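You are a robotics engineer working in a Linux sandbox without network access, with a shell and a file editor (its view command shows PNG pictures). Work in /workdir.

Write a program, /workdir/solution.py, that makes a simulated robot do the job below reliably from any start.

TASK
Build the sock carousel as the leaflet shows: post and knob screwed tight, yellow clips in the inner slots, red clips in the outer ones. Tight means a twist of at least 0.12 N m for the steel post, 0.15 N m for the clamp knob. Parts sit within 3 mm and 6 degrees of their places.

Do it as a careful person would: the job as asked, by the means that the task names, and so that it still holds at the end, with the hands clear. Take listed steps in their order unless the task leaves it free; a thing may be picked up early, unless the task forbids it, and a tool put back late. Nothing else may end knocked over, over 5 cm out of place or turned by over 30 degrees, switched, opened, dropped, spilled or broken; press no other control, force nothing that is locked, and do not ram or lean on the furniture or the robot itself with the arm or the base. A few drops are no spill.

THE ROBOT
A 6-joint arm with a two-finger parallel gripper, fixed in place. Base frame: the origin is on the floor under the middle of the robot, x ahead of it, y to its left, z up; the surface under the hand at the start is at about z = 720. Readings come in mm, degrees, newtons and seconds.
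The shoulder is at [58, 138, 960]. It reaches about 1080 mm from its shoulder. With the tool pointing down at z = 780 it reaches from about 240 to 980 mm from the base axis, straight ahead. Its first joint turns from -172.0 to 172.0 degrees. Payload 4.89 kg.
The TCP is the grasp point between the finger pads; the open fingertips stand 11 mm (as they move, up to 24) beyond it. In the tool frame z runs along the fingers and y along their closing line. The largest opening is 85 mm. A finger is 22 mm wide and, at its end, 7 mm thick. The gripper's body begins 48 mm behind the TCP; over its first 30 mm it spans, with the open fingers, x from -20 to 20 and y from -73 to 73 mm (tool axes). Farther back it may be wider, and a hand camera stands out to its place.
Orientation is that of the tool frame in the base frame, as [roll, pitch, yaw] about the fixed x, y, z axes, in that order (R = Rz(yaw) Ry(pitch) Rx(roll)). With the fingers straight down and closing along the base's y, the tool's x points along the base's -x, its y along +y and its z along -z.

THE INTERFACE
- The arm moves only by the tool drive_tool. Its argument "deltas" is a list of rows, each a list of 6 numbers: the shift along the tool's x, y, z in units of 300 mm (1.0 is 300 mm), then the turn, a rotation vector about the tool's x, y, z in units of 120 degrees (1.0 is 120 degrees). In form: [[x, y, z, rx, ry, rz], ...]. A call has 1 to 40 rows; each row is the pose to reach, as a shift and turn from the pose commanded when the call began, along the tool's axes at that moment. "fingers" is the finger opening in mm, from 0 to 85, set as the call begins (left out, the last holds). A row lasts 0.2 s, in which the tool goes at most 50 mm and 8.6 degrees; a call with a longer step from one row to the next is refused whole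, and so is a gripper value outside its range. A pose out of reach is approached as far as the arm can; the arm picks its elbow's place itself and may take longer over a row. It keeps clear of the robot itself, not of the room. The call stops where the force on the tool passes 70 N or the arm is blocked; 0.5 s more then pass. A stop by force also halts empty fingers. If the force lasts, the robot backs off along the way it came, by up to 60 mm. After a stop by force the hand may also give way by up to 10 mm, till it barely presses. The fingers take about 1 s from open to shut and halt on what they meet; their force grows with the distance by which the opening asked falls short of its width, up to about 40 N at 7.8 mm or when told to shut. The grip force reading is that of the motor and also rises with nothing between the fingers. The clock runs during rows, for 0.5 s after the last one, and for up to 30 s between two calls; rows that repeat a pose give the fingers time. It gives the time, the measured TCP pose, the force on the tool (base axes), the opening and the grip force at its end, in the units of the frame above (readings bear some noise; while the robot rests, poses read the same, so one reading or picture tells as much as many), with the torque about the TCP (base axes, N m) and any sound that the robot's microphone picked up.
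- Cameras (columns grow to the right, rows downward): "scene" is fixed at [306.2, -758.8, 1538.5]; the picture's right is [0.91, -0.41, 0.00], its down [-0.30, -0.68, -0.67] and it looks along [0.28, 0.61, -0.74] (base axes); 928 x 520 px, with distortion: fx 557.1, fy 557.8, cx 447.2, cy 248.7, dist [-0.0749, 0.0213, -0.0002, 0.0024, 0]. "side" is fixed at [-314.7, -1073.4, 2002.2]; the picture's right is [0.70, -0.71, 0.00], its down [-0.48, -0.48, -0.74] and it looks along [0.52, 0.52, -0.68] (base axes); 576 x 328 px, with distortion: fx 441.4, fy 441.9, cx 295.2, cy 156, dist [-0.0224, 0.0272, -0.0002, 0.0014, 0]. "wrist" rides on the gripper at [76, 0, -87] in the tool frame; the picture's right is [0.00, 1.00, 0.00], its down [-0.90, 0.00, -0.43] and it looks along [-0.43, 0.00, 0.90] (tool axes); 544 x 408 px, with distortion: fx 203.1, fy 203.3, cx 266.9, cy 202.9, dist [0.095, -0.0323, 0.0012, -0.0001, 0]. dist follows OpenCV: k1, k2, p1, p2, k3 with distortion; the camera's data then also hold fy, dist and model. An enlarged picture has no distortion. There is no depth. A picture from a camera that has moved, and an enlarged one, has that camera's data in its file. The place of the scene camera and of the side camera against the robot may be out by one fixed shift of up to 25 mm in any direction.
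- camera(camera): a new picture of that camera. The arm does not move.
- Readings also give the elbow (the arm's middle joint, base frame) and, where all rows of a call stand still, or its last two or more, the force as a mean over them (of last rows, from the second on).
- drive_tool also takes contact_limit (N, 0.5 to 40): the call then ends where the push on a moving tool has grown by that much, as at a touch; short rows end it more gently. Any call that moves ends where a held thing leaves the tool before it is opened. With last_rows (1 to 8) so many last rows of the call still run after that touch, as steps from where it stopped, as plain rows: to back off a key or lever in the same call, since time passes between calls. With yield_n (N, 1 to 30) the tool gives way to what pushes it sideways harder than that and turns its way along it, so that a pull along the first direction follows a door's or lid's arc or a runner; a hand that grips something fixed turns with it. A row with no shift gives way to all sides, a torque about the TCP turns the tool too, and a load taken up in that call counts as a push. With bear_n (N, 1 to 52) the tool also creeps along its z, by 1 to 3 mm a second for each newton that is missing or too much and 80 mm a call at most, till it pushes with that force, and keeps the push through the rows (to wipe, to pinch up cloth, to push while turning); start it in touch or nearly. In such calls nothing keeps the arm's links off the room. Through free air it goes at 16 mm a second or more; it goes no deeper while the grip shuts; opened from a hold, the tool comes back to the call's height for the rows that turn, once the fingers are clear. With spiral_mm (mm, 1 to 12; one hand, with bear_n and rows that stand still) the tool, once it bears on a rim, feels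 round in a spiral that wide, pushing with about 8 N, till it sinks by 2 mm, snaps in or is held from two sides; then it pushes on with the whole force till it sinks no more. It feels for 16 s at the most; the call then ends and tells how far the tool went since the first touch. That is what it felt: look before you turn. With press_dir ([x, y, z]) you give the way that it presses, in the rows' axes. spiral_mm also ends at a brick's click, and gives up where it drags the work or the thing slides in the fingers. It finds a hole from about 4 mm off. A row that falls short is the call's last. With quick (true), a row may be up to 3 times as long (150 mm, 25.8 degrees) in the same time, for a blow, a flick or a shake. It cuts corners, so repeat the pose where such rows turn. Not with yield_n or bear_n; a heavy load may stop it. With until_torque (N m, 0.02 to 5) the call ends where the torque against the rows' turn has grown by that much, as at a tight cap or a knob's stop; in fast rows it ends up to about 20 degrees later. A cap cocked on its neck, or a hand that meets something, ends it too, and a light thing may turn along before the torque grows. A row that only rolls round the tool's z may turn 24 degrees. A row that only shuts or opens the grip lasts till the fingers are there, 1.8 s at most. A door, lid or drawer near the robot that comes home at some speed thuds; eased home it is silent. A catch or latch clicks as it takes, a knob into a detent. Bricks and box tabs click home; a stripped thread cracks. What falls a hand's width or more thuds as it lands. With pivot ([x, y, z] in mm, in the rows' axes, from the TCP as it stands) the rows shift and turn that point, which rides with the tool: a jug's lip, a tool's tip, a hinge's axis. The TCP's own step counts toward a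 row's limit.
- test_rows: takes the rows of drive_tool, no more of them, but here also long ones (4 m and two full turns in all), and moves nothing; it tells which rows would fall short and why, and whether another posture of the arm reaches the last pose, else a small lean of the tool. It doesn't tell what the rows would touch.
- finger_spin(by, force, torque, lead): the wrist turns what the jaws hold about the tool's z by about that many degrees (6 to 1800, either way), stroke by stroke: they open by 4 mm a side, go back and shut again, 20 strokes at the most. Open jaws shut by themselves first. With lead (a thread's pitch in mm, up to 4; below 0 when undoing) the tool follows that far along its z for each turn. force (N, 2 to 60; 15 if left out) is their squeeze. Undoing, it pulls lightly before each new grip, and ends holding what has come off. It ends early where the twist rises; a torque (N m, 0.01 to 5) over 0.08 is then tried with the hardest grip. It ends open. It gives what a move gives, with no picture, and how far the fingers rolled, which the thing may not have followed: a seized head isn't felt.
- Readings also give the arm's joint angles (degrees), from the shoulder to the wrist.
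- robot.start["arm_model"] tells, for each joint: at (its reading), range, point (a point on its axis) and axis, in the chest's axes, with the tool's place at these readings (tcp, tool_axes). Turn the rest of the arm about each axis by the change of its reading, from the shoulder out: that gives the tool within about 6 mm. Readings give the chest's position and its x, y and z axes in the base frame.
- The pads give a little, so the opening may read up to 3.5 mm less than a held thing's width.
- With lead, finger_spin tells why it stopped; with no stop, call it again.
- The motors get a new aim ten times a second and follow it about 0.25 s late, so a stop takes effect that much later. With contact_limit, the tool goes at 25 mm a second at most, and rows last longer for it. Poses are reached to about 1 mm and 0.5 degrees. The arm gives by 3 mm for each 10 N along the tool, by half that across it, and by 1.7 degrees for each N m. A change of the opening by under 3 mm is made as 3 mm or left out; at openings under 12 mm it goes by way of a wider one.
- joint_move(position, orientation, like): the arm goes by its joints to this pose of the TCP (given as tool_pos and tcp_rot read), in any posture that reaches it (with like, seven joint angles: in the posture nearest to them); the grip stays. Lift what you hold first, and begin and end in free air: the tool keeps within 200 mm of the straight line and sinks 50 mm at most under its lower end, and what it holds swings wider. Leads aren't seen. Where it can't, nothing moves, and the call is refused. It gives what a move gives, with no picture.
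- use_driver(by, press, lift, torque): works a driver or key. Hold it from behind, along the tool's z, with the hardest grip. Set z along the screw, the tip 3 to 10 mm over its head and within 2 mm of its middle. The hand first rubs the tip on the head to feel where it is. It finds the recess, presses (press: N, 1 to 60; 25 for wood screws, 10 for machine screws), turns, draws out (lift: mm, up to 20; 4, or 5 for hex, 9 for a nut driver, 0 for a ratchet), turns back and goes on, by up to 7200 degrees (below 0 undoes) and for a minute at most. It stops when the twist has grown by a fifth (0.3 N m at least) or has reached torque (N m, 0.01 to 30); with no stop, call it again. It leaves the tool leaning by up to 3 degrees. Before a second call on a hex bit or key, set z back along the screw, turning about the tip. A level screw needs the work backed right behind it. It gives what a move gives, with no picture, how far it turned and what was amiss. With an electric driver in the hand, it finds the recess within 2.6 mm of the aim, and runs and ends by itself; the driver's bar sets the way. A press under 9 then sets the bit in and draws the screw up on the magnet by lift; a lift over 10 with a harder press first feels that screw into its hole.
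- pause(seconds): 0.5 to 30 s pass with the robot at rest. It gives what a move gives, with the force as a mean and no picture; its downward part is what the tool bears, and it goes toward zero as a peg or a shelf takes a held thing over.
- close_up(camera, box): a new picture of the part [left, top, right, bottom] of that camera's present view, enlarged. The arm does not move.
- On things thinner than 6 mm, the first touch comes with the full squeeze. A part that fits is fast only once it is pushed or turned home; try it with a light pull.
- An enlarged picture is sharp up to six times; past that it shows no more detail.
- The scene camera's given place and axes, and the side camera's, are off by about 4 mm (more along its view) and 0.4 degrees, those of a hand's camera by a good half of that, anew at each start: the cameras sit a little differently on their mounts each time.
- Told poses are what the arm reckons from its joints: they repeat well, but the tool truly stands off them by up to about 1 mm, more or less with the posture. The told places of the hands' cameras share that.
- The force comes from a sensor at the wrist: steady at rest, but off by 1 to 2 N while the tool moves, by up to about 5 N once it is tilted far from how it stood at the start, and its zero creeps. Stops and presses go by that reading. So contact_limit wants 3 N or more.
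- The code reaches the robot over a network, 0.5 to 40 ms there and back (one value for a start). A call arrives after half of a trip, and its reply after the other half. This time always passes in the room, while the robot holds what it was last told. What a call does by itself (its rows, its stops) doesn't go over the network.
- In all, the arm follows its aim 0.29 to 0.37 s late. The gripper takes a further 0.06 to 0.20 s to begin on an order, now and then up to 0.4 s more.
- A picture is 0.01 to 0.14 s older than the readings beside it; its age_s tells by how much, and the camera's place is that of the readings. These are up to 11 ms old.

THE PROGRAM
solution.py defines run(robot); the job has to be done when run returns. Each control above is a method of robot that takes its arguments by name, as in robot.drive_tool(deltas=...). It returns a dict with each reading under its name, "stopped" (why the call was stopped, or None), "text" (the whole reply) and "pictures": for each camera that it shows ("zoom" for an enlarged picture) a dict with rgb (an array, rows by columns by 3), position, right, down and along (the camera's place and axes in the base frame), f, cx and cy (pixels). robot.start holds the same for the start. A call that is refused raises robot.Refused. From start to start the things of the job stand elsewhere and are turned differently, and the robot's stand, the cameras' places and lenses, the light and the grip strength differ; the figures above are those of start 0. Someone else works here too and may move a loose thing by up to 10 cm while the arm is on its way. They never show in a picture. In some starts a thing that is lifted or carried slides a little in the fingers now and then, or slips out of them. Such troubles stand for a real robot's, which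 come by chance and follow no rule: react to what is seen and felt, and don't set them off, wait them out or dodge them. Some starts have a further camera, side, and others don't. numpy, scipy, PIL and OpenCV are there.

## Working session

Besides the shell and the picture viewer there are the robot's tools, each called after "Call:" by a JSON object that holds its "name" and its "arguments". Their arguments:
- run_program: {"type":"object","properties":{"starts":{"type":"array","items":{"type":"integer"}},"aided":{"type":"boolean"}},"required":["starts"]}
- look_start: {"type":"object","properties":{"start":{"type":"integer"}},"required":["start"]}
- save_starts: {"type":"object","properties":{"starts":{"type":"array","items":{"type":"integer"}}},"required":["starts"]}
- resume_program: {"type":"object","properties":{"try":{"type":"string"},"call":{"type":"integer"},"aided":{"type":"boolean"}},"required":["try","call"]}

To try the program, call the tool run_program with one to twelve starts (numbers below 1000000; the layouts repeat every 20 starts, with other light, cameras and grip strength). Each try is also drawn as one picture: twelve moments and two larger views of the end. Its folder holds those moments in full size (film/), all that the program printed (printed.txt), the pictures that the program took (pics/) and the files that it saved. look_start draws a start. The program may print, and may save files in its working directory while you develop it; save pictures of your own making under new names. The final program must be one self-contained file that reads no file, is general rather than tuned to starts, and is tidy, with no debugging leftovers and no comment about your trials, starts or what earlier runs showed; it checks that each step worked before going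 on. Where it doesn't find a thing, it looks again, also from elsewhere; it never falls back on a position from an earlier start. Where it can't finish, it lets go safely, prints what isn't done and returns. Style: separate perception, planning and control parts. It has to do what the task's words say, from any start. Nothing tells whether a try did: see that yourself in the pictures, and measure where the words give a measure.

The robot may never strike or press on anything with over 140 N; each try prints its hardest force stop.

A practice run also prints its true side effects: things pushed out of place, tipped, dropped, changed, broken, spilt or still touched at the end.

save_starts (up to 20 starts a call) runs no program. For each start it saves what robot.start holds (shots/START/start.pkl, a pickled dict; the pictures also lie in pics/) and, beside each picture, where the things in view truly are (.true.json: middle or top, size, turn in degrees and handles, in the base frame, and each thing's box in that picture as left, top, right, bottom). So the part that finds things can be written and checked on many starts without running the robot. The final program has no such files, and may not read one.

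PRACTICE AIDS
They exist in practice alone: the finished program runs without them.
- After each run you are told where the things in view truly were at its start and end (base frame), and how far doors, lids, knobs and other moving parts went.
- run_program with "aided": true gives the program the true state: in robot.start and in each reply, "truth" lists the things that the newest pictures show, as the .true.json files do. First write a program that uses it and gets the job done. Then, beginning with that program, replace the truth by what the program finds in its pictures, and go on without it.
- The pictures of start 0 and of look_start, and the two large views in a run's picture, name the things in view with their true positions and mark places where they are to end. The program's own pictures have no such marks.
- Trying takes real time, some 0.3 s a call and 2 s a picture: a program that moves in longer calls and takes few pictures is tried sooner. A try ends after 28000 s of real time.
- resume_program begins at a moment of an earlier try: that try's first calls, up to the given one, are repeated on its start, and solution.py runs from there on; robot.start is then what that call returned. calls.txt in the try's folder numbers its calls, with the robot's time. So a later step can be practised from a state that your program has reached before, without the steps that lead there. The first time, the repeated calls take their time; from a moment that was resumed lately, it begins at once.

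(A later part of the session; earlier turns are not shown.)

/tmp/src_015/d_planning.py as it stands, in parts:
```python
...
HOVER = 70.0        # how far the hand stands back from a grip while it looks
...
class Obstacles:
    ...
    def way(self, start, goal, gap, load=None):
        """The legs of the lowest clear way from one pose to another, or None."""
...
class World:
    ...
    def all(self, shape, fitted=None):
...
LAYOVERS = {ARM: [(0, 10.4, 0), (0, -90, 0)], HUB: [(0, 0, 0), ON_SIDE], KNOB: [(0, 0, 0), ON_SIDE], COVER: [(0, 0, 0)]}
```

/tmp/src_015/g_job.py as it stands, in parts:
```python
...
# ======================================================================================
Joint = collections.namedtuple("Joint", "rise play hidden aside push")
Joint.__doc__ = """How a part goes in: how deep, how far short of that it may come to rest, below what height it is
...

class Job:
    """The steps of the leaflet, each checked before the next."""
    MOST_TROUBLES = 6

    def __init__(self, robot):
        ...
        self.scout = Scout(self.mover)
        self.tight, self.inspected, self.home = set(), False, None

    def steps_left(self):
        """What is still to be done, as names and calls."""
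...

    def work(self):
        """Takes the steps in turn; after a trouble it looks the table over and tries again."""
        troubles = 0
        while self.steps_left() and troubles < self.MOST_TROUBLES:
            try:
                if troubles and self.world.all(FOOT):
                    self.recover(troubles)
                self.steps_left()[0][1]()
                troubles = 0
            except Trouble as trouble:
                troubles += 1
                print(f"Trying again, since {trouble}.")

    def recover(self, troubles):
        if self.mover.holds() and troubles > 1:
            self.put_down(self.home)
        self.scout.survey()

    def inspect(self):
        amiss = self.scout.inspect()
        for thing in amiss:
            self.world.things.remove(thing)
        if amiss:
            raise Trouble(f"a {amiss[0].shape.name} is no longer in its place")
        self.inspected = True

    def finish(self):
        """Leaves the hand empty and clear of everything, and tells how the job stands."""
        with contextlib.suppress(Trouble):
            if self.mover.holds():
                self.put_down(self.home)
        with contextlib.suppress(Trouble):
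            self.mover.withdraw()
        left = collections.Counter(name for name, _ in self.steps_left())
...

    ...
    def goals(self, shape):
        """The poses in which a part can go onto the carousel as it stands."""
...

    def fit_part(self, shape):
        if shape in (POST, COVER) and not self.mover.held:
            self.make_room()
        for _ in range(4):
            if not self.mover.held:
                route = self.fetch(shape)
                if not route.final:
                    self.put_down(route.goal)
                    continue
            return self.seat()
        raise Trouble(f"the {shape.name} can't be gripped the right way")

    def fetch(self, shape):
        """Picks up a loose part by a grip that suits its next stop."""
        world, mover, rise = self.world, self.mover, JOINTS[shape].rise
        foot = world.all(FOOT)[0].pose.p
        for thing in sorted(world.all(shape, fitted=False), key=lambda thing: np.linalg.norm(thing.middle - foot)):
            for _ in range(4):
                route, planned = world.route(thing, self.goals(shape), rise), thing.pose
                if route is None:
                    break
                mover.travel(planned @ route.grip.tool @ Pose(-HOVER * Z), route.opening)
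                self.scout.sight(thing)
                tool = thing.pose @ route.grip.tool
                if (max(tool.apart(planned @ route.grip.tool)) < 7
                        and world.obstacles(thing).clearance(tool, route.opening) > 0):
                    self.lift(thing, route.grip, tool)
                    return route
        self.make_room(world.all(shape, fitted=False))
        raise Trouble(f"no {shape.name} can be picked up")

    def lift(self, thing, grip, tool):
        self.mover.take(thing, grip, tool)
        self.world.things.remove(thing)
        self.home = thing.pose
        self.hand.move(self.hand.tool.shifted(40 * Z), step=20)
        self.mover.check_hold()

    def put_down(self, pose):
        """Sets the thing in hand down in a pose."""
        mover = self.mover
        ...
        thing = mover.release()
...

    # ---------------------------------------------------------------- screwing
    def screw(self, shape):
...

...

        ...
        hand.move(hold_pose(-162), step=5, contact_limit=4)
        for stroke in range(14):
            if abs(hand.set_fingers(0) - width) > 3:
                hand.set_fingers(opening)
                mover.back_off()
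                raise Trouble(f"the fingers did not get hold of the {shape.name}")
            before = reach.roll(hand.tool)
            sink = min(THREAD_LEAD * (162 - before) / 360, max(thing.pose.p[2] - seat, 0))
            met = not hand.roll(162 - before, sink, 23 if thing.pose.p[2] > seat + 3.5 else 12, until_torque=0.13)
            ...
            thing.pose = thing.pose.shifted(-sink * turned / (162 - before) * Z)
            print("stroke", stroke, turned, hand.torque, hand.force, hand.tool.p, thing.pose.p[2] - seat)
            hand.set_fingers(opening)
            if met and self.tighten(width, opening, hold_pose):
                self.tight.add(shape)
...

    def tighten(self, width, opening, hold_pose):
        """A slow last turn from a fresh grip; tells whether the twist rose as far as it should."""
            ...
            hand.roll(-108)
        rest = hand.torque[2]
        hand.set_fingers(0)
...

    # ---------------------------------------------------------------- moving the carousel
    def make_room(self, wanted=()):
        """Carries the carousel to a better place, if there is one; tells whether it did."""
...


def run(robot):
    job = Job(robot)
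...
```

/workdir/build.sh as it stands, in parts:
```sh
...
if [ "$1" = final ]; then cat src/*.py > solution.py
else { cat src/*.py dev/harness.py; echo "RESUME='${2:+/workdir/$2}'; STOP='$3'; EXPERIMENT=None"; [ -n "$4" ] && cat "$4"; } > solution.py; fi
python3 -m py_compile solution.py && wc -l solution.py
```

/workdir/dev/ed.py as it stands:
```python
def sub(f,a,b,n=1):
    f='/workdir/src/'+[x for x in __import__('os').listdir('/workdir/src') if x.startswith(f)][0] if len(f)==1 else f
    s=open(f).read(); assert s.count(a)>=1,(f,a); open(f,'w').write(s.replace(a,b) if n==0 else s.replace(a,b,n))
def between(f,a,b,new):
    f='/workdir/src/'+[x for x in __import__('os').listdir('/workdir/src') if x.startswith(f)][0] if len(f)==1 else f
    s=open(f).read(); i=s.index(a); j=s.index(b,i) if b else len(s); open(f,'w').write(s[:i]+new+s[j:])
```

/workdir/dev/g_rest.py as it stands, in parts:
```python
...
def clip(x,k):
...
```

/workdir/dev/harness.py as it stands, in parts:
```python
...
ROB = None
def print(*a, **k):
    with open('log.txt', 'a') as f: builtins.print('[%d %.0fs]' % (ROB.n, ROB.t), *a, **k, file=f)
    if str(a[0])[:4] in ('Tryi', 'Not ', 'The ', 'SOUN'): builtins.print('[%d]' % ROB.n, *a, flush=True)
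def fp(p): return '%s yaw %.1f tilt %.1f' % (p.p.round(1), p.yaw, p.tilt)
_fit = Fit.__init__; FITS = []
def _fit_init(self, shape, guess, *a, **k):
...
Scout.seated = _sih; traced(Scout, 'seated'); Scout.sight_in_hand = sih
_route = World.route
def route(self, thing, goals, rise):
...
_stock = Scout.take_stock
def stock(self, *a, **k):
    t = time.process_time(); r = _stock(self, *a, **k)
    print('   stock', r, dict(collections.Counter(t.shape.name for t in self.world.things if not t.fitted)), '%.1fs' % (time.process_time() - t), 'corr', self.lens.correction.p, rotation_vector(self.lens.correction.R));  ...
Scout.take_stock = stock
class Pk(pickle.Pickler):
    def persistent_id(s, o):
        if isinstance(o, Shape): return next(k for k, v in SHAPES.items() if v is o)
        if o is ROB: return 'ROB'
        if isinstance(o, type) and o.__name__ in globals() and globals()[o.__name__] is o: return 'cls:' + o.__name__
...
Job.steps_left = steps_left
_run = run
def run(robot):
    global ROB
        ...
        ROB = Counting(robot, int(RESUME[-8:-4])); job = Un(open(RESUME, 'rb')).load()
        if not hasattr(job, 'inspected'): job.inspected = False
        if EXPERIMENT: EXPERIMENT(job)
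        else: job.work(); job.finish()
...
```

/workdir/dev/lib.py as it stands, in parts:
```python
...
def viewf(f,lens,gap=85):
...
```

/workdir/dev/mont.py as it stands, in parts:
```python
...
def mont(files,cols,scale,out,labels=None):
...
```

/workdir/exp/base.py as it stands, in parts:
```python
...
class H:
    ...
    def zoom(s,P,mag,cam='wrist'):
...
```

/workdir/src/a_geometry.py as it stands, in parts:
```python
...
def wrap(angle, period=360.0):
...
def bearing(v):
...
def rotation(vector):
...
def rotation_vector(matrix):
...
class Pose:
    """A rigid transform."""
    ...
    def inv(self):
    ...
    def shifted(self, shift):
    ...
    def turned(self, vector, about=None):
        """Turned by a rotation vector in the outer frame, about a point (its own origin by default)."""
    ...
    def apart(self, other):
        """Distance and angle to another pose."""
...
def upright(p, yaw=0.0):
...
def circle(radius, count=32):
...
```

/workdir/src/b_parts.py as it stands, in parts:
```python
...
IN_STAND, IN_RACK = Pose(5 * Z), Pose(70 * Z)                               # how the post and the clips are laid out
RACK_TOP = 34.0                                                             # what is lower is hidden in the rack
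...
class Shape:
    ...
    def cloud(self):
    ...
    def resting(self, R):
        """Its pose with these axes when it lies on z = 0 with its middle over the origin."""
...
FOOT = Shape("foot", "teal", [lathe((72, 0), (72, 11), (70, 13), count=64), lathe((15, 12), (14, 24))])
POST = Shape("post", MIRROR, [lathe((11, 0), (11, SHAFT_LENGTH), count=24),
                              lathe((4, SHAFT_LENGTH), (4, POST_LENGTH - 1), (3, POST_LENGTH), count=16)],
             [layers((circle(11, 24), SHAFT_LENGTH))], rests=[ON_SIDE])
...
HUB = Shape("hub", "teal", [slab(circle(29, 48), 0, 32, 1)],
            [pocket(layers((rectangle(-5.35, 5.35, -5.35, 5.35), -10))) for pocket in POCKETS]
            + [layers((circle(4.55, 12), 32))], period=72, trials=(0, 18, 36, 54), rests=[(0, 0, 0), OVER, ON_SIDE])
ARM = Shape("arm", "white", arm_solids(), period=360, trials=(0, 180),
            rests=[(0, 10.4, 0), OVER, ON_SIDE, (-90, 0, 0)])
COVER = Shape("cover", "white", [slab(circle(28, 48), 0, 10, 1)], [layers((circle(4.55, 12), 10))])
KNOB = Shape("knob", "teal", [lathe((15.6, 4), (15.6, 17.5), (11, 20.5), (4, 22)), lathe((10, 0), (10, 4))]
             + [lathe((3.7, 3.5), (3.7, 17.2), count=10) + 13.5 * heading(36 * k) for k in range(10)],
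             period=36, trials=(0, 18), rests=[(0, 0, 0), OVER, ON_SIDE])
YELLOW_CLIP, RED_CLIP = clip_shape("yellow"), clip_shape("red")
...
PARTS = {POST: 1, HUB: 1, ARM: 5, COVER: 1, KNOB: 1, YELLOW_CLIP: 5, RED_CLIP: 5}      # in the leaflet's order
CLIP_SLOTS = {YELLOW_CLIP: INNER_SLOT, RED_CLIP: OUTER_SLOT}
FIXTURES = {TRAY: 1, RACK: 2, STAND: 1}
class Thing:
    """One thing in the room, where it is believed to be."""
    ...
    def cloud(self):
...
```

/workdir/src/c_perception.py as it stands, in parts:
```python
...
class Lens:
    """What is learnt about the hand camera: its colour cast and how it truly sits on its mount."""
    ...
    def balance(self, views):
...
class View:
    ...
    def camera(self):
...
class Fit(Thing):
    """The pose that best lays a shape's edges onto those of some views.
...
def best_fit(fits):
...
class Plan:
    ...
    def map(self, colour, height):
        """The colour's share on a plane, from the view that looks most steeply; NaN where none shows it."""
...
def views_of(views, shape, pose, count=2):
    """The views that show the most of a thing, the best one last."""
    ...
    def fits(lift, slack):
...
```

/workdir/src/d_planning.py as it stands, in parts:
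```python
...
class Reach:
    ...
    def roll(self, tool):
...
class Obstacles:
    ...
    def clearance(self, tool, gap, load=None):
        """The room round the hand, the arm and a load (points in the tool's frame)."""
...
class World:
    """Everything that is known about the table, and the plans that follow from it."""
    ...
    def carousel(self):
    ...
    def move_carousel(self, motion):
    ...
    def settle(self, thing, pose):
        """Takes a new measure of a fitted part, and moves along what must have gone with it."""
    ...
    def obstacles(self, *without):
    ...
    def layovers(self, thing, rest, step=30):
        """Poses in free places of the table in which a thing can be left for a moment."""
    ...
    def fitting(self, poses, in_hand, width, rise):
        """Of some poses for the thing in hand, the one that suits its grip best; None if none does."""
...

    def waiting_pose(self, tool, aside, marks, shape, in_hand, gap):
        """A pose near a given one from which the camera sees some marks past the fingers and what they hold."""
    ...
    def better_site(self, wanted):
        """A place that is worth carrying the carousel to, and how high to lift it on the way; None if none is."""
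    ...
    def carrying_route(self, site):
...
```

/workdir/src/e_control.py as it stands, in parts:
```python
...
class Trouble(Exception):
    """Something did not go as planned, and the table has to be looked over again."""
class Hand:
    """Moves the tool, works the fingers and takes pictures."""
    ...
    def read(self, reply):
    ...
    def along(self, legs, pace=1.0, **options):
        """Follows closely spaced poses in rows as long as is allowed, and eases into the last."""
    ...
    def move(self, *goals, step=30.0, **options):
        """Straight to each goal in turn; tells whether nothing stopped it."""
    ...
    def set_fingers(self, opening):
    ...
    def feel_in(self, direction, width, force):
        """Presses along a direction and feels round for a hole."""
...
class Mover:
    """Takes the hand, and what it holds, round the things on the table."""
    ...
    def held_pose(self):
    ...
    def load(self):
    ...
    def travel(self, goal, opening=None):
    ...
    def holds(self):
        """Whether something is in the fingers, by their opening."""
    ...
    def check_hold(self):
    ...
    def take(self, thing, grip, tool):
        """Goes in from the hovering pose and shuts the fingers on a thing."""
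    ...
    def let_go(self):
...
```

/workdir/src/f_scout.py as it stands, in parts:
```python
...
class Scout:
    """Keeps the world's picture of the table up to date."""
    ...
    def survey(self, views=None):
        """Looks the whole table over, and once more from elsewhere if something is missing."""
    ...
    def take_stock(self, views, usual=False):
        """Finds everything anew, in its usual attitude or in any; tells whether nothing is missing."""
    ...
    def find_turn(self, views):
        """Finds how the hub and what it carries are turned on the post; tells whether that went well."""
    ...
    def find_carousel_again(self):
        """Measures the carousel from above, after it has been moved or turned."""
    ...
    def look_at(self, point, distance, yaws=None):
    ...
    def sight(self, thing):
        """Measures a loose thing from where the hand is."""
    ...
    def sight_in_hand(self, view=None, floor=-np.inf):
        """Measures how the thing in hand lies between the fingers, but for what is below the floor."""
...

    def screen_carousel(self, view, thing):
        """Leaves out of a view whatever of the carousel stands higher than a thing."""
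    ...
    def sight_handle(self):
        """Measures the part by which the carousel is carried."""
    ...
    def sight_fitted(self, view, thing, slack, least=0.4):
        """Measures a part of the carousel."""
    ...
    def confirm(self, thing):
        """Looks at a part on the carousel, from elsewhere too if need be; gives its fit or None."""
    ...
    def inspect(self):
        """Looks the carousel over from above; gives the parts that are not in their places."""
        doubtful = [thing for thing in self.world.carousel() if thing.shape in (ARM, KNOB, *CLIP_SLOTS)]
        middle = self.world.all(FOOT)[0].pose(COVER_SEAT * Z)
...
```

```bash
cd /workdir && python3 - <<'E'
exec(open('dev/ed.py').read())
between('g','Joint = collections','class Job','''Joint = collections.namedtuple("Joint", "bearer rise thread play aside push")
Joint.__doc__ = """How a part goes in: on what, how deep, how much of that is thread, how far short it may come to
rest, how far to one side it waits while its place is looked at, and the force that ends the push."""
JOINTS = {POST: Joint(FOOT, 12, 5, 8, 35, 5), HUB: Joint(POST, 64, 0, 3, 38, 8), ARM: Joint(HUB, 26, 0, 3.5, 20, 4),
          COVER: Joint(POST, 22, 0, 3.5, 36, 6), KNOB: Joint(COVER, 12, 7.5, 10, 25, 5),
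          YELLOW_CLIP: Joint(ARM, 64, 0, 3, 14, 5), RED_CLIP: Joint(ARM, 64, 0, 3, 14, 5)}
TIGHT = 0.28        # N m


''')
sub('g','''    MOST_TROUBLES = 6
''','''    MOST_IN_A_ROW, MOST_TROUBLES = 7, 30
''')
sub('g','self.tight, self.inspected, self.home = set(), False, None','self.tight, self.inspected = set(), False')
between('g','    def work(self):','    def finish','''    def work(self):
        """Takes the steps in turn; after a trouble it looks the table over and tries again."""
        in_a_row = troubles = 0
        while self.steps_left() and in_a_row < self.MOST_IN_A_ROW and troubles < self.MOST_TROUBLES:
            try:
                if in_a_row and self.world.all(FOOT):
                    self.recover(in_a_row)
                self.steps_left()[0][1]()
                in_a_row = 0
            except Trouble as trouble:
                in_a_row, troubles = in_a_row + 1, troubles + 1
                print(f"Trying again, since {trouble}.")

    def recover(self, in_a_row):
        """Finds everything anew; a part that is not on the table may be in its place after all."""
        if self.mover.holds() and in_a_row > 1:
            self.put_down()
        self.scout.survey()
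        shape = next((shape for shape in PARTS if len(self.world.all(shape, fitted=True)) < PARTS[shape]), None)
        if shape and not self.mover.held and not self.world.all(shape, fitted=False):
            places = {tuple(goal.p.round()): goal for goal in self.goals(shape)}
            for goal in places.values():
                self.accept(shape, goal)

    def inspect(self):
        amiss = self.scout.inspect()
        for thing in amiss:
            self.world.things.remove(thing)
        if amiss:
            raise Trouble(f"a {amiss[0].shape.name} is no longer in its place")
        self.inspected = True

''')
sub('g','''                self.put_down(self.home)
        with''','''                self.put_down()
        with''')
between('g','    def fit_part(self','    # ---------------------------------------------------------------- screwing','''    def fit_part(self, shape):
        world = self.world
        if shape in (POST, YELLOW_CLIP) and not self.mover.held and not world.all(shape, fitted=True):
            self.make_room([] if shape is POST else world.loose())
        for _ in range(5):
            route = None if self.mover.held else self.fetch(shape)
            if route and not route.final:
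                self.put_down(route.goal)
            elif self.seat(shape):
                return
            else:
                self.put_down()
        raise Trouble(f"the {shape.name} can't be gripped the right way")

    def fetch(self, shape):
        """Picks up a loose part by a grip that suits its next stop, making room if none can be reached."""
        foot = self.world.all(FOOT)[0]
        loose = sorted(self.world.all(shape, fitted=False), key=lambda thing: np.linalg.norm(thing.middle - foot.middle))
        for _ in range(2):
            for thing in loose:
                if route := self.pick_up(thing):
                    return route
            if not self.make_room(loose):
                for thing in loose:
                    self.scout.look_at(thing.middle, 220)
                    self.scout.sight(thing)
        raise Trouble(f"no {shape.name} can be picked up")

    def pick_up(self, thing):
        """Gives the route for which the thing is now held, or None if there is none."""
        world, mover = self.world, self.mover
        for _ in range(4):
            route, planned = world.route(thing, self.goals(thing.shape), JOINTS[thing.shape].rise), thing.pose
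            if route is None:
                break
            mover.travel(planned @ route.grip.tool @ Pose(-HOVER * Z), route.opening)
            self.scout.sight(thing)
            tool = thing.pose @ route.grip.tool
            if (max(tool.apart(planned @ route.grip.tool)) < 7
                    and world.obstacles(thing).clearance(tool, route.opening) > 0):
                mover.take(thing, route.grip, tool)
                world.things.remove(thing)
                self.hand.move(self.hand.tool.shifted(LIFT * Z), step=20)
                mover.check_hold()
                self.scout.sight_in_hand()
                return route
        return None

    def put_down(self, planned=None):
        """Sets the thing in hand down as planned or, failing that, as its grip allows."""
        hand, mover, world, thing = self.hand, self.mover, self.world, self.mover.held
        pose = planned and world.fitting([planned], mover.in_hand, mover.grip.width, 0)
        if pose is None:
            world.shunned.append((thing.shape, mover.grip))
            pose = world.spare_pose(thing, mover.in_hand, mover.grip.width)
        if pose is None:
            raise Trouble(f"there is no place to set the {thing.shape.name} down")
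        mover.travel(pose.shifted(40 * Z) @ mover.in_hand.inv())
        self.scout.sight_in_hand()
        hand.move(pose.shifted(12 * Z) @ mover.in_hand.inv())
        hand.move(pose.shifted(-2.5 * Z) @ mover.in_hand.inv(), step=2, contact_limit=3)
        mover.check_hold()
        thing.pose = mover.held_pose
        mover.let_go()
        world.things.append(thing)

    def seat(self, shape):
        """Puts the part in hand into its place, lets go and checks it; False if its grip does not allow that."""
        for attempt in range(4):
            goal = self.line_up(shape)
            if goal is None:
                return False
            if self.insert(shape, goal, feel=attempt > 0 or shape.is_round):
                self.mover.let_go()
                if not self.accept(shape, goal):
                    raise Trouble(f"the {shape.name} is not seen in its place")
                return True
        raise Trouble(f"the {shape.name} does not go in")

    def line_up(self, shape):
        """Holds the part beside its place and measures both in one picture; gives its goal as it is seen."""
        world, mover, joint, goal = self.world, self.mover, JOINTS[shape], None
        for _ in range(3):
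            believed = mover.in_hand
            goal = world.fitting(self.goals(shape), believed, mover.grip.width, joint.rise)
            if goal is None:
                break
            bearer = min(world.all(joint.bearer, fitted=True), key=lambda thing: np.linalg.norm(thing.middle - goal.p))
            mouth = goal((joint.rise + shape.corners[:, 2].min()) * Z)
            marks = bearer.cloud[np.linalg.norm(bearer.cloud - mouth, axis=1) < 35]
            above = goal @ Pose((joint.rise + 24) * Z) @ believed.inv()
            mover.travel(world.waiting_pose(above, joint.aside, marks, shape, believed, self.hand.gap))
            self.scout.sight_joint(bearer, bearer.marks if shape is POST else marks)
            goal = min(self.goals(shape), key=lambda other: sum(other.apart(goal)))
            if max(believed.apart(mover.in_hand)) < 5:
                break
        return goal

    def insert(self, shape, goal, feel):
        """Pushes the part in, or draws it back if it does not go; tells whether the hand is done with it."""
        hand, mover, joint, axis = self.hand, self.mover, JOINTS[shape], goal.R[:, 2]

        def tool_at(height):
            return goal @ Pose(height * Z) @ mover.in_hand.inv()

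        def short():
            return (mover.held_pose.p - goal.p) @ axis

        hand.move(tool_at(joint.rise + 14), tool_at(joint.rise + 9), step=15)
        if mover.holds():
            hand.move(tool_at(joint.rise + 6), tool_at(-2), step=5, contact_limit=joint.push)
        if mover.holds() and joint.play < short() < joint.rise - 5:
            hand.move(hand.tool.shifted(-(short() + 3) * axis), step=3, contact_limit=10, yield_n=2)
        elif mover.holds() and joint.play < short() < joint.rise + 5 and feel:
            hand.feel_in(-axis, 3, 9)
        if not mover.holds():
            return True
        is_in = short() < joint.play
        if is_in and shape is ARM and self.scout.sight_in_hand(floor=goal.p[2] - 9):
            is_in = short() < joint.play + 1.5 and np.linalg.norm((mover.held_pose.p - goal.p)[:2]) < 3
        if not is_in:
            hand.move(hand.tool.shifted((joint.rise + 24 - short()) * axis), step=15)
        return is_in or not mover.holds()

    def accept(self, shape, goal):
        """Takes a part as fitted if it is seen at its goal; tells whether it is."""
        thing = Thing(shape, goal.shifted(JOINTS[shape].thread * Z))
        self.world.things.append(thing)
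        try:
            fit = self.scout.confirm(thing)
        finally:
            self.world.things.remove(thing)
        if fit is not None:
            thing.fitted, thing.pose = True, fit.pose if shape is ARM else thing.pose
            self.world.things.append(thing)
            if shape is HUB:
                self.scout.find_turn([self.hand.view(thing.marks)])
        return fit is not None

''')
between('g','    def make_room','def run(robot)','''    def make_room(self, wanted):
        """Carries the carousel to where it is out of the wanted things' way; tells whether it was moved."""
        for moves in range(3):
            site, over = self.world.better_site(wanted) or (None, 0)
            route = None if site is None else self.world.carrying_route(site)
            if route is None:
                return moves > 0
            self.carry(route, site, over)
        return True

    def carry(self, route, site, over):
        world, mover, hand, handle = self.world, self.mover, self.hand, self.world.handle()
        mover.travel(handle.pose @ route.grip.tool @ Pose(-HOVER * Z), route.opening)
        self.scout.sight_handle()
        laden = hand.force[2] - 8
        mover.take(handle, route.grip, handle.pose @ route.grip.tool)
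        start, up, shift = hand.tool, (over + 14) * Z, (site - world.all(FOOT)[0].pose.p) * (1, 1, 0)
        if hand.move(start.shifted(up), step=4) and hand.force[2] < laden:
            hand.move(start.shifted(up + shift), step=10)
        if hand.force[2] < laden:
            hand.move(hand.tool.shifted((start.p - hand.tool.p) * Z - 10 * Z), step=3, contact_limit=12)
        world.move_carousel(Pose((hand.tool.p - start.p) * (1, 1, 0)))
        mover.let_go()
        self.scout.find_carousel_again()


''')
sub('g','''            print("stroke", stroke, turned, hand.torque, hand.force, hand.tool.p, thing.pose.p[2] - seat)
''','')
sub('g','for stroke in range(14)','for _ in range(14)')
between('g','        rest = hand.torque[2]','    # ---------------------------------------------------------------- moving','''        hand.set_fingers(0)
        met = not hand.roll(70, step=2, until_torque=TIGHT)
        hand.set_fingers(opening)
        return met

''')
sub('g','def tighten(self, width, opening, hold_pose)','def tighten(self, opening)')
sub('g','self.tighten(width, opening, hold_pose)','self.tighten(opening)')
sub('d','''    def waiting_pose(self''','''    def spare_pose(self, thing, in_hand, width):
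        """Where the thing in hand can be set down as it is held; None if nowhere."""
        shape = thing.shape
        rests = [shape.resting(rotation(rest)) for rest in LAYOVERS.get(shape, ())] + shape.rests
        poses = (self.fitting(self.layovers(thing, rest), in_hand, width, 0) for rest in rests)
        return next((pose for pose in poses if pose is not None), None)

    def waiting_pose(self''')
sub('f','''    def screen_carousel(self''','''    def sight_joint(self, bearer, marks):
        """Measures the part in hand and the one it goes onto in one picture."""
        held = self.mover.held.shape
        view = self.hand.view(np.vstack([self.mover.held_pose(held.corners), marks]), 8)
        if not self.sight_in_hand(view):
            raise Trouble(f"the {held.name} is not seen in the fingers")
        slack = {HUB: (1, 1, 0.5, 1, 1, 5), ARM: (1.5, 1.5, 0.7, 0.5, 0.5, 2)}.get(bearer.shape, (3, 3, 0.5, 0.2, 0.2, 0))
        fit = self.sight_fitted(view, bearer, slack, 0.3)
        if fit is None:
            raise Trouble(f"the {bearer.shape.name} is not where it was")
        self.world.settle(bearer, fit.pose)

    def screen_carousel(self''')
sub('f','''        """Looks the carousel over from above; gives the parts that are not in their places."""
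        doubtful = [thing for thing in self.world.carousel() if thing.shape in (ARM, KNOB, *CLIP_SLOTS)]''','''        """Looks the finished carousel over from above; gives the clips that are not in their places."""
        doubtful = [thing for thing in self.world.carousel() if thing.shape in CLIP_SLOTS]''')
E
sed -n '/def screw/,/moving the carousel/p' src/g_job.py
```

```text
    def screw(self, shape):
        """Runs the post or the knob down its thread, stroke by stroke, and tightens it."""
        hand, mover, reach = self.hand, self.mover, self.world.reach
        thing = self.world.all(shape, fitted=True)[0]
        width, height = (22, POST_LENGTH + PALM + 2) if shape is POST else (33, 3.5 + finger_tip(33))
        seat, opening = self.world.level + (POST_SEAT if shape is POST else KNOB_SEAT), width + 9

        def hold_pose(roll):
            return reach.rolled(Pose(thing.pose.p + height * Z, pointing_down(0)), roll)

        mover.travel(hold_pose(-162).shifted(45 * Z), opening)
        hand.move(hold_pose(-162), step=5, contact_limit=4)
        for _ in range(14):
            if abs(hand.set_fingers(0) - width) > 3:
                hand.set_fingers(opening)
                mover.back_off()
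                raise Trouble(f"the fingers did not get hold of the {shape.name}")
            before = reach.roll(hand.tool)
            sink = min(THREAD_LEAD * (162 - before) / 360, max(thing.pose.p[2] - seat, 0))
            met = not hand.roll(162 - before, sink, 23 if thing.pose.p[2] > seat + 3.5 else 12, until_torque=0.13)
            turned = reach.roll(hand.tool) - before
            thing.pose = thing.pose.shifted(-sink * turned / (162 - before) * Z)
            hand.set_fingers(opening)
            if met and self.tighten(opening):
                self.tight.add(shape)
                break
            hand.roll(-162 - reach.roll(hand.tool))
        mover.back_off()
        if shape not in self.tight:
            raise Trouble(f"the {shape.name} does not come tight")
        thing.pose.p[2] = seat
        if shape is KNOB:
            self.scout.find_carousel_again()

    def tighten(self, opening):
        """A slow last turn from a fresh grip; tells whether the twist rose as far as it should."""
        hand, reach = self.hand, self.world.reach
        if reach.roll(hand.tool) > 90:
            hand.roll(-108)
        hand.set_fingers(0)
        met = not hand.roll(70, step=2, until_torque=TIGHT)
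        hand.set_fingers(opening)
        return met

    # ---------------------------------------------------------------- moving the carousel
```

```bash
cd /workdir && python3 - <<'E'
exec(open('dev/ed.py').read())
f='dev/harness.py'
between(f,'_fit = Fit.__init__','_route = World.route','''_fit = Fit.__init__; FITS = []; COUNT = [0]
def _fit_init(self, shape, guess, *a, **k):
    _fit(self, shape, guess, *a, **k); self.guess = guess; COUNT[0] += 1
Fit.__init__ = _fit_init
def overlay(name, fits):
    v = fits[-1].views[-1]; im = np.clip(v.smooth, 0, 255).astype(np.uint8)[:, :, ::-1].copy()
    for f in fits:
        if f.views[-1] is v:
            e = f.found[-1]
            for p, m in zip(e.pixels, e.matched): cv2.circle(im, tuple(np.round(p * 16).astype(int)), 14, (255, 0, 0) if m else (255, 0, 255), -1, shift=4)
    cv2.imwrite('o%04d_%s.jpg' % (ROB.n, name), im)
def note(x, name, before, tries):
    d = before.inv() @ x.pose; c = x.shape.centre
    print('  ', name, x.shape.name, 'sup %.2f n%d' % (x.support, x.seen), 'shift', (x.pose(c) - before(c)).round(1), 'turn', (before.R @ rotation_vector(d.R)).round(1), 'tries', tries)
    FITS[:] = [y for y in FITS if y.views[-1] is x.views[-1]] + [x]
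    overlay(name, FITS) if len(FITS) == 1 else overlay(FITS[0].label, FITS)
    x.label = name
QUIET = [0]
_held = fit_held
def fit_held(shape, guess, view, floor):
    COUNT[0] = 0; x = _held(shape, guess, view, floor); note(x, 'held', guess, COUNT[0]); return x
_loose = fit_loose
def fit_loose(thing, views, level):
    COUNT[0] = 0; x = _loose(thing, views, level)
    if not QUIET[0]: note(x, 'loose', thing.pose, COUNT[0])
    elif x.support < 0.6: print('   again', thing.shape.name, fp(thing.pose), 'sup %.2f n%d' % (x.support, x.seen))
    return x
_fitted = Scout.sight_fitted
def sight_fitted(self, view, thing, slack, least=0.4):
    COUNT[0] = 0; x = _fitted(self, view, thing, slack, least); note(x or _fitted(self, view, thing, slack, -1) or Fit(thing.look, thing.pose, [view], slack), 'fitted' if x else 'UNSEEN', thing.pose, COUNT[0]); return x
Scout.sight_fitted = sight_fitted
_turn = Scout.find_turn
def find_turn(self, views):
    h = self.world.all(HUB, fitted=True); y = h[0].pose.yaw if h else 0; r = _turn(self, views)
    if h: print('   find_turn', r, round(wrap(h[0].pose.yaw - y), 1))
    return r
Scout.find_turn = find_turn
_wait = World.waiting_pose
def wait(self, tool, aside, *a):
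    r = _wait(self, tool, aside, *a); d = r.p - tool.p
    if abs(np.linalg.norm(d) - aside) > 1: print('   WAIT shifted', d, 'lean %.0f' % (180 - r.tilt))
    return r
World.waiting_pose = wait
_roll = Hand.roll
def roll(self, angle, *a, **k):
    R = self.tool.R; r = _roll(self, angle, *a, **k)
    if 'until_torque' in k: print('   roll asked %.0f' % angle, 'off by %.1f' % wrap(rotation_vector(R.T @ self.tool.R)[2] - angle), 'ran' if r else 'MET after %.1f' % (rotation_vector(R.T @ self.tool.R)[2] % 360), 'T', self.torque, 'F', self.force)
    return r
Hand.roll = roll
_carry = Job.carry
def carry(self, route, site, over):
    print('   CARRY', self.world.all(FOOT)[0].pose.p, '->', site, 'over', round(over), self.world.handle().shape.name); _carry(self, route, site, over); print('   carried to', self.world.all(FOOT)[0].pose.p)
Job.carry = carry
''')
between(f,'def stock(self','Scout.take_stock = stock','''def stock(self, *a, **k):
    t = time.process_time(); old = list(self.world.things); QUIET[0] = 1; r = _stock(self, *a, **k); QUIET[0] = 0
    print('   stock', r, dict(collections.Counter(t.shape.name for t in self.world.loose())), '%.1fs' % (time.process_time() - t), 'level %.1f' % self.world.level)
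    if any(t.shape in PARTS for t in old):
        for x in self.world.loose():
            if x not in old: print('     new', x.shape.name, fp(x.pose))
    return r
''')
sub(f,"""        if not hasattr(job, 'inspected'): job.inspected = False
""","""        if not hasattr(job.world, 'doubted'): job.world.doubted = []
""")
sub(f,"""_run = run
""","""_travel = Mover.travel; CHAOS = {}; RNG = [None]
def travel(self, goal, opening=None):
    # dev only: drop the thing in hand on purpose, to practise the recovery
    if self.held and CHAOS.get(self.held.shape.name, [0, 0])[0] > 0:
        if RNG[0] is None: RNG[0] = np.random.default_rng(int(abs(self.hand.tool.p[0]) * 1000))
        c = CHAOS[self.held.shape.name]
        if RNG[0].random() < c[1]:
            c[0] -= 1
            legs = self.world.obstacles().way(self.hand.tool, goal, self.hand.gap, self.load); poses = sum(legs, [])
            k = int(RNG[0].random() * len(poses)) + 1; left = k; part = []
            for leg in legs:
                if left > 0: part.append(leg[:left]); left -= len(leg)
            self.hand.along(part); print('CHAOS drop', self.held.shape.name, 'share %.2f' % (k / len(poses)), 'at', self.held_pose.p.round())
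            self.hand.set_fingers(self.grip.width + 6); self.hand.set_fingers(0); self.check_hold()
    return _travel(self, goal, opening)
Mover.travel = travel
_run = run
""")
sub(f,"('Tryi', 'Not ', 'The ', 'SOUN')","('Tryi', 'Not ', 'The ', 'SOUN', 'CHAO')")
E
cat > dev/t_stock.py <<'E'
exec(open('/workdir/dev/lib.py').read())
# take_stock offline on the saved surveys of run 008
class M: held=None; hand=None
for k in map(int,sys.argv[1:]):
    t0=time.time()
    lens=Lens(); vs=[viewf(f,lens) for f in sorted(glob.glob(f'/workdir/runs/008_start{k}/pics/*zoom.png'))]
    lens.balance(vs); w=World(None); s=Scout.__new__(Scout); s.world=w; s.mover=M; s.lens=lens
    truth=json.load(open(f'/workdir/runs/008_start{k}/truth.json'))
    for usual in (True,True):
        r=s.take_stock(vs,usual); out=[]
        for t in w.loose():
            c=t.middle; u=min(truth,key=lambda t:np.linalg.norm(c-t['centre'])); d=np.linalg.norm(c-u['centre'])
            if t.shape is ARM or (d>8 and t.shape not in (POST,KNOB,RED_CLIP)): out.append('%s d%.0f y%.0f t%.0f/%.0f'%(t.shape.name[:3],d,wrap(t.pose.yaw-u['yaw'],t.shape.period or 360),t.pose.tilt,u['tilt']))
        print(k,r,len(w.loose()),out,'%.1fs'%(time.time()-t0)); t0=time.time()
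E
python3 dev/t_stock.py 0 1 2 5 & python3 dev/t_stock.py 9 13 15 18 > /tmp/o2; wait; cat /tmp/o2
```

```text
0 True 19 ['arm d4 y1 t10/10', 'arm d3 y0 t10/10', 'arm d2 y0 t10/10', 'arm d13 y-1 t10/16', 'arm d4 y1 t10/14'] 8.8s
0 True 19 ['arm d4 y1 t10/10', 'arm d3 y0 t10/10', 'arm d3 y0 t11/10', 'arm d9 y-1 t11/16', 'arm d2 y0 t12/14'] 4.0s
1 True 19 ['arm d7 y-0 t14/13', 'arm d5 y-0 t10/10', 'arm d5 y-0 t10/10', 'arm d10 y0 t2/1', 'arm d17 y2 t10/0'] 8.7s
1 True 19 ['arm d7 y-0 t14/13', 'arm d5 y-0 t11/10', 'arm d5 y-0 t10/10', 'arm d7 y0 t1/1', 'arm d8 y1 t4/0'] 3.8s
2 True 19 ['arm d5 y-0 t10/10', 'arm d5 y-0 t10/10', 'arm d5 y0 t10/10', 'arm d13 y2 t10/21', 'arm d28 y-1 t10/162'] 7.9s
2 True 19 ['arm d6 y-0 t10/10', 'arm d7 y-0 t11/10', 'arm d5 y0 t11/10', 'arm d12 y2 t12/21', 'arm d12 y-1 t170/162'] 4.5s
5 False 18 ['arm d2 y0 t1/0', 'arm d5 y0 t1/0', 'arm d3 y0 t10/10', 'arm d3 y0 t10/10', 'arm d16 y-2 t10/17'] 9.0s
5 False 18 ['arm d2 y0 t1/0', 'arm d5 y0 t1/0', 'arm d4 y-0 t11/10', 'arm d4 y1 t10/10', 'arm d11 y-1 t12/17'] 4.4s
9 True 19 ['arm d2 y-1 t10/10', 'arm d1 y-0 t10/10', 'arm d3 y0 t10/10', 'arm d2 y-0 t180/180', 'arm d2 y0 t10/10'] 8.7s
9 True 19 ['arm d3 y-1 t10/10', 'arm d2 y0 t11/10', 'arm d3 y0 t11/10', 'arm d6 y-0 t178/180', 'arm d3 y0 t10/10'] 3.8s
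13 True 19 ['arm d1 y0 t10/10', 'arm d2 y-0 t10/10', 'arm d1 y-0 t11/13', 'arm d5 y2 t10/14', 'arm d17 y3 t10/0'] 8.0s
13 True 19 ['arm d2 y0 t11/10', 'arm d2 y-0 t10/10', 'arm d2 y-0 t13/13', 'arm d3 y1 t11/14', 'arm d3 y0 t0/0'] 3.8s
15 True 19 ['arm d1 y0 t10/10', 'arm d2 y-0 t10/10', 'arm d2 y0 t10/10', 'arm d6 y1 t180/176', 'arm d5 y1 t10/13'] 8.1s
15 True 19 ['arm d1 y0 t10/10', 'arm d32 y-0 t168/10', 'arm d4 y0 t12/10', 'arm d7 y1 t178/176', 'arm d1 y0 t12/13'] 4.3s
18 False 18 ['arm d2 y1 t10/10', 'arm d2 y0 t10/10', 'arm d18 y-3 t10/2', 'arm d11 y2 t10/20', 'arm d2 y0 t10/10'] 8.6s
18 False 18 ['arm d3 y1 t11/10', 'arm d2 y0 t10/10', 'arm d14 y-2 t9/2', 'arm d15 y1 t166/20', 'arm d2 y0 t10/10'] 4.6s
```

```bash
cd /workdir && cat > /tmp/t3.py <<'E'
exec(open('/workdir/dev/lib.py').read())
class M: held=None; hand=None
_fr=fit_resting
def fit_resting(shape,spot,rests,views):
    r=_fr(shape,spot,rests,views)
    if shape is ARM and r.support>0.5:
        vs=views_of(views,shape,spot@rests[0]); u=min(truth,key=lambda t:np.linalg.norm(r.middle-t['centre']))
        s='  true t%3.0f nv%d |'%(u['tilt'],len(vs))
        for lifts,slack in (((0,),(15,15,1,.5,.5,15)),((0,18),(15,15,15,2,12,15))):
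            for rest in rests:
                f=best_fit(Fit(shape,spot@upright(l*Z,t)@rest,vs,slack,reach=10) for l in lifts for t in (0,180))
                s+=' [s%.2f n%3d m%4.0f d%2.0f t%3.0f low%3.0f]'%(f.support,f.seen,f.merit,np.linalg.norm(f.middle-u['centre']),f.pose.tilt,f.cloud[:,2].min()-720)
        print(s)
    return r
for k in map(int,sys.argv[1:]):
    lens=Lens(); vs=[viewf(f,lens) for f in sorted(glob.glob(f'/workdir/runs/008_start{k}/pics/*zoom.png'))]
    lens.balance(vs); w=World(None); s=Scout.__new__(Scout); s.world=w; s.mover=M; s.lens=lens
    truth=json.load(open(f'/workdir/runs/008_start{k}/truth.json')); print(k)
    s.take_stock(vs,True); print({sh.name:n-len(w.all(sh)) for sh,n in PARTS.items() if n!=len(w.all(sh))})
E
python3 /tmp/t3.py 1 2 5 & python3 /tmp/t3.py 13 15 18 > /tmp/o2; wait; cat /tmp/o2
```

```text
1
  true t  0 nv1 | [s0.86 n174 m 110 d17 t 10 low  1] [s0.81 n172 m  83 d 9 t180 low  0] [s0.97 n193 m 186 d 4 t  0 low  7] [s0.94 n194 m 172 d28 t180 low 32]
  true t 10 nv2 | [s0.95 n278 m 250 d 5 t 10 low  3] [s0.67 n269 m  46 d14 t180 low  0] [s0.96 n281 m 258 d 5 t 10 low  4] [s0.92 n282 m 228 d30 t170 low  4]
  true t 13 nv2 | [s0.68 n253 m  48 d 5 t 10 low -0] [s0.62 n263 m  17 d 9 t180 low  0] [s0.98 n254 m 250 d 7 t 14 low  6] [s0.96 n251 m 229 d31 t166 low  6]
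  true t  1 nv2 | [s0.43 n228 m -76 d18 t 10 low  0] [s0.44 n229 m -69 d 6 t180 low -0] [s0.94 n225 m 197 d10 t  2 low 16] [s0.90 n230 m 178 d34 t178 low 37]
  true t 10 nv2 | [s0.71 n233 m  62 d20 t 10 low  1] [s0.53 n223 m -31 d13 t180 low -0] [s0.97 n237 m 228 d 5 t 10 low  4] [s0.91 n244 m 195 d31 t169 low  5]
  true t  0 nv1 | [s0.63 n112 m  12 d112 t 10 low  0] [s0.42 n115 m -45 d97 t180 low -0] [s0.61 n120 m   8 d108 t 15 low -4] [s0.62 n111 m   9 d102 t177 low 14]
  true t 13 nv1 | [s0.51 n157 m -21 d194 t 10 low  0] [s0.12 n159 m-141 d189 t180 low -0] [s0.51 n157 m -21 d192 t  1 low -8] [s0.54 n165 m -14 d193 t180 low 21]
  true t  0 nv1 | [s0.61 n110 m   6 d133 t 10 low  0] [s0.43 n118 m -44 d117 t180 low -0] [s0.60 n116 m   5 d128 t  5 low -1] [s0.62 n123 m   8 d120 t177 low 23]
{}
2
  true t 21 nv1 | [s0.90 n130 m 100 d13 t 10 low  0] [s0.87 n126 m  85 d12 t180 low  0] [s0.94 n129 m 113 d 9 t 14 low -1] [s0.90 n128 m  99 d17 t167 low -2]
  true t 10 nv2 | [s0.98 n264 m 256 d 5 t 10 low -3] [s0.69 n266 m  56 d14 t180 low  1] [s0.99 n266 m 264 d 7 t 11 low -5] [s0.94 n258 m 227 d21 t169 low -5]
  true t 10 nv1 | [s0.97 n135 m 133 d 5 t 10 low -0] [s0.90 n132 m 103 d13 t180 low  0] [s0.97 n132 m 129 d 6 t 11 low -3] [s0.93 n133 m 114 d22 t171 low -3]
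  true t 10 nv2 | [s0.99 n307 m 304 d 5 t 10 low -3] [s0.76 n298 m 115 d14 t180 low  0] [s0.98 n304 m 296 d 6 t 10 low -4] [s0.94 n308 m 266 d23 t170 low -3]
  true t  0 nv1 | [s0.66 n147 m  22 d151 t 10 low  0] [s0.69 n143 m  31 d150 t180 low  0] [s0.69 n148 m  31 d146 t 15 low  6] [s0.66 n147 m  23 d149 t179 low  2]
  true t162 nv1 | [s0.90 n164 m 122 d28 t 10 low  0] [s0.91 n160 m 121 d16 t180 low  0] [s0.93 n165 m 137 d23 t  4 low-12] [s0.94 n160 m 135 d 5 t173 low  7]
  true t 10 nv1 | [s0.65 n 75 m  12 d408 t 10 low  0] [s0.22 n 84 m -61 d406 t180 low  0] [s0.64 n 78 m  11 d407 t  7 low -1] [s0.67 n 77 m  15 d407 t177 low 19]
  true t 21 nv1 | [s0.56 n179 m  -7 d271 t 10 low  0] [s0.09 n176 m-158 d268 t180 low -0] [s0.59 n178 m   2 d261 t  5 low 12] [s0.57 n177 m  -4 d267 t178 low 21]
{}
5
  true t 17 nv1 | [s0.95 n151 m 136 d16 t 10 low  0] [s0.91 n156 m 121 d10 t180 low  0] [s0.97 n151 m 147 d 2 t 17 low  7] [s0.92 n150 m 126 d22 t165 low  5]
  true t 10 nv1 | [s0.97 n110 m 110 d 3 t 10 low  0] [s0.26 n117 m -80 d16 t180 low -0] [s0.97 n111 m 109 d10 t 12 low  4] [s0.89 n107 m  83 d30 t169 low  3]
  true t 10 nv1 | [s0.96 n132 m 124 d 3 t 10 low  0] [s0.88 n128 m  87 d13 t180 low  0] [s0.96 n131 m 123 d 6 t  9 low  4] [s0.91 n134 m 110 d30 t171 low  5]
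  true t  0 nv2 | [s0.62 n302 m  17 d16 t 11 low  0] [s0.50 n308 m -56 d 5 t180 low  0] [s0.99 n322 m 322 d 2 t  1 low  5] [s0.97 n326 m 306 d27 t179 low 30]
  true t  0 nv2 | [s0.78 n248 m 107 d18 t 10 low  1] [s0.24 n246 m-183 d 6 t180 low  0] [s0.98 n247 m 242 d 5 t  1 low  8] [s0.95 n248 m 223 d29 t179 low 32]
  true t 10 nv2 | [s0.35 n213 m-104 d134 t 10 low -0] [s0.40 n203 m -90 d137 t180 low -0] [s0.58 n191 m  -1 d143 t 12 low -1] [s0.61 n200 m   7 d147 t178 low  3]
  true t  0 nv1 | [s0.36 n 96 m -41 d162 t 10 low  0] [s0.42 n101 m -38 d159 t180 low -0] [s0.70 n 99 m  24 d163 t  6 low  1] [s0.74 n101 m  32 d164 t174 low 14]
{'post': 1}
13
  true t 10 nv2 | [s0.99 n273 m 269 d 2 t 10 low  1] [s0.86 n275 m 176 d15 t180 low  1] [s0.99 n274 m 272 d 2 t 10 low  2] [s0.92 n277 m 225 d27 t170 low  3]
  true t 14 nv1 | [s0.95 n121 m 112 d 5 t 10 low  0] [s0.19 n128 m-106 d11 t180 low  0] [s0.94 n123 m 111 d 8 t 14 low  7] [s0.90 n118 m  94 d31 t166 low  6]
  true t  0 nv1 | [s0.87 n164 m 109 d17 t 10 low  0] [s0.80 n166 m  76 d10 t180 low  0] [s0.97 n178 m 173 d 1 t  1 low  4] [s0.94 n180 m 160 d27 t179 low 30]
  true t 10 nv2 | [s0.99 n297 m 293 d 1 t 10 low  1] [s0.84 n294 m 172 d14 t180 low  1] [s0.99 n299 m 295 d 2 t 11 low  2] [s0.94 n298 m 257 d28 t169 low  2]
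  true t 13 nv2 | [s0.98 n217 m 212 d 1 t 11 low  3] [s0.40 n231 m-101 d14 t180 low  0] [s0.98 n216 m 214 d 2 t 13 low  2] [s0.94 n190 m 168 d28 t167 low  3]
  true t 14 nv1 | [s0.58 n 87 m   0 d259 t 10 low  0] [s0.18 n 88 m -74 d254 t180 low -0] [s0.63 n 91 m   9 d249 t 11 low 19] [s0.65 n 84 m  12 d263 t180 low  5]
  true t  0 nv1 | [s0.67 n112 m  19 d145 t 10 low  0] [s0.69 n101 m  22 d146 t180 low  0] [s0.61 n100 m   7 d141 t  8 low  1] [s0.69 n103 m  23 d144 t179 low  3]
  true t  0 nv1 | [s0.51 n165 m -20 d342 t 10 low  0] [s0.09 n161 m-144 d335 t180 low -0] [s0.53 n174 m -15 d334 t  5 low 13] [s0.57 n173 m  -5 d340 t180 low 21]
{}
15
  true t 13 nv1 | [s0.94 n126 m 114 d 5 t 10 low  0] [s0.91 n127 m 103 d10 t180 low  0] [s0.95 n130 m 120 d 8 t 16 low  5] [s0.90 n134 m 103 d28 t172 low 10]
  true t 10 nv2 | [s0.98 n248 m 239 d 2 t 10 low  1] [s0.77 n252 m 105 d14 t180 low  1] [s0.95 n246 m 215 d13 t 13 low  9] [s0.92 n242 m 194 d37 t168 low 10]
  true t 10 nv1 | [s0.97 n179 m 169 d 2 t 10 low  1] [s0.90 n176 m 125 d13 t180 low  0] [s0.98 n182 m 177 d 7 t 14 low  3] [s0.95 n180 m 165 d33 t168 low  5]
  true t176 nv1 | [s0.89 n165 m 124 d18 t 10 low -0] [s0.96 n162 m 149 d 6 t180 low -0] [s0.93 n158 m 132 d36 t 10 low-18] [s0.96 n163 m 152 d 7 t178 low -4]
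  true t 10 nv2 | [s0.98 n340 m 325 d 1 t 10 low  0] [s0.88 n343 m 225 d13 t180 low  1] [s0.98 n342 m 330 d 1 t  9 low -0] [s0.96 n342 m 311 d25 t171 low  2]
  true t176 nv2 | [s0.74 n102 m  34 d380 t 10 low  0] [s0.05 n151 m-150 d371 t180 low  0] [s0.80 n100 m  51 d362 t  4 low  9] [s0.88 n 93 m  64 d360 t179 low 32]
  true t 13 nv1 | [s0.51 n175 m -22 d269 t 10 low  0] [s0.13 n172 m-145 d265 t180 low -0] [s0.53 n180 m -17 d269 t  6 low  0] [s0.55 n176 m -10 d269 t179 low 19]
  true t176 nv1 | [s0.58 n 95 m  -0 d331 t 10 low  0] [s0.11 n 98 m -97 d323 t180 low -0] [s0.56 n 94 m  -4 d327 t  8 low  4] [s0.54 n 96 m  -8 d323 t172 low 13]
{}
18
  true t 10 nv1 | [s0.92 n112 m  98 d 2 t 10 low -0] [s0.82 n111 m  63 d12 t180 low  0] [s0.95 n108 m 101 d 3 t  9 low -0] [s0.88 n115 m  87 d25 t172 low  3]
  true t  2 nv1 | [s0.96 n127 m 117 d18 t 10 low  0] [s0.86 n119 m  77 d10 t180 low  0] [s0.96 n126 m 119 d 4 t  2 low  4] [s0.90 n134 m 105 d24 t179 low 28]
  true t 10 nv2 | [s0.97 n237 m 228 d 2 t 10 low -0] [s0.59 n235 m  -2 d15 t180 low  1] [s0.98 n236 m 230 d 2 t 10 low -0] [s0.92 n244 m 198 d26 t170 low  0]
  true t 20 nv1 | [s0.93 n170 m 145 d11 t 10 low -0] [s0.92 n169 m 140 d 3 t180 low  0] [s0.95 n167 m 151 d 4 t 18 low -2] [s0.94 n165 m 148 d18 t164 low -3]
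  true t 10 nv2 | [s0.99 n286 m 284 d 2 t 10 low  1] [s0.89 n286 m 202 d13 t180 low  1] [s0.99 n287 m 285 d 3 t 12 low  1] [s0.97 n282 m 267 d28 t169 low  1]
  true t  0 nv1 | [s0.60 n112 m   5 d113 t 10 low  0] [s0.70 n 99 m  23 d117 t180 low  0] [s0.60 n 98 m   5 d113 t 13 low -2] [s0.66 n 99 m  15 d117 t180 low -1]
{'post': 1}
```

```bash
cd /workdir && python3 - <<'E'
exec(open('dev/ed.py').read())
between('c','def fit_resting','def fit_loose','''def fit_resting(shape, spot, rests, views):
    """The best fit of a thing near a spot on the table, over the ways it may rest, be propped up and be turned."""
    views, fits = views_of(views, shape, spot @ rests[0]), []
    slack, lifts = ((15, 15, 15, 2, 12, 15), (0, 18)) if shape is ARM else ((15, 15, 1, 0.5, 0.5, 15), (0,))
    for rest, lift in itertools.product(rests, lifts):
        floor = spot.p[2] + RACK_TOP if rest is IN_RACK else -np.inf
        for turn in shape.trials if rest.tilt < 15 else (0, 90, 180, 270) if shape.radius < 35 else (0, 180):
            fits.append(Fit(shape, spot @ upright(lift * Z, turn) @ rest, views, slack, reach=10, floor=floor))
    return best_fit([fit for fit in fits if fit.cloud[:, 2].min() > spot.p[2] - 9] or fits)


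''')
E
cat > /tmp/t4.py <<'E'
exec(open('/workdir/dev/lib.py').read())
class M: held=None; hand=None
ims=[]
for k in (5,18):
    lens=Lens(); vs=[viewf(f,lens) for f in sorted(glob.glob(f'/workdir/runs/008_start{k}/pics/*zoom.png'))]
    lens.balance(vs); w=World(None); s=Scout.__new__(Scout); s.world=w; s.mover=M; s.lens=lens
    s.take_stock(vs,True); print([(t.shape.name,t.pose.p.round()) for t in w.things if t.shape in FIXTURES], [(round(bearing(v.camera.p)),round(np.hypot(*v.camera.p[:2]))) for v in vs])
    ims+=[np.clip(v.smooth,0,255).astype(np.uint8)[:,:,::-1] for v in vs[2:5]]
mont(ims,3,0.7,'/tmp/v/a.png')
E
python3 /tmp/t4.py
```

```text
[('tray', array([785., 156., 720.])), ('rack', array([ 693., -449.,  720.])), ('rack', array([ 692., -364.,  720.])), ('stand', array([ 891., -569.,  720.]))] [(25, 494), (-10, 494), (-45, 493), (-42, 739), (-10, 740), (22, 740)]
[('tray', array([739., 161., 720.])), ('rack', array([ 729., -449.,  720.])), ('rack', array([ 789., -374.,  721.])), ('stand', array([ 961., -545.,  720.]))] [(25, 494), (-10, 496), (-45, 496), (-42, 741), (-10, 741), (22, 739)]
```

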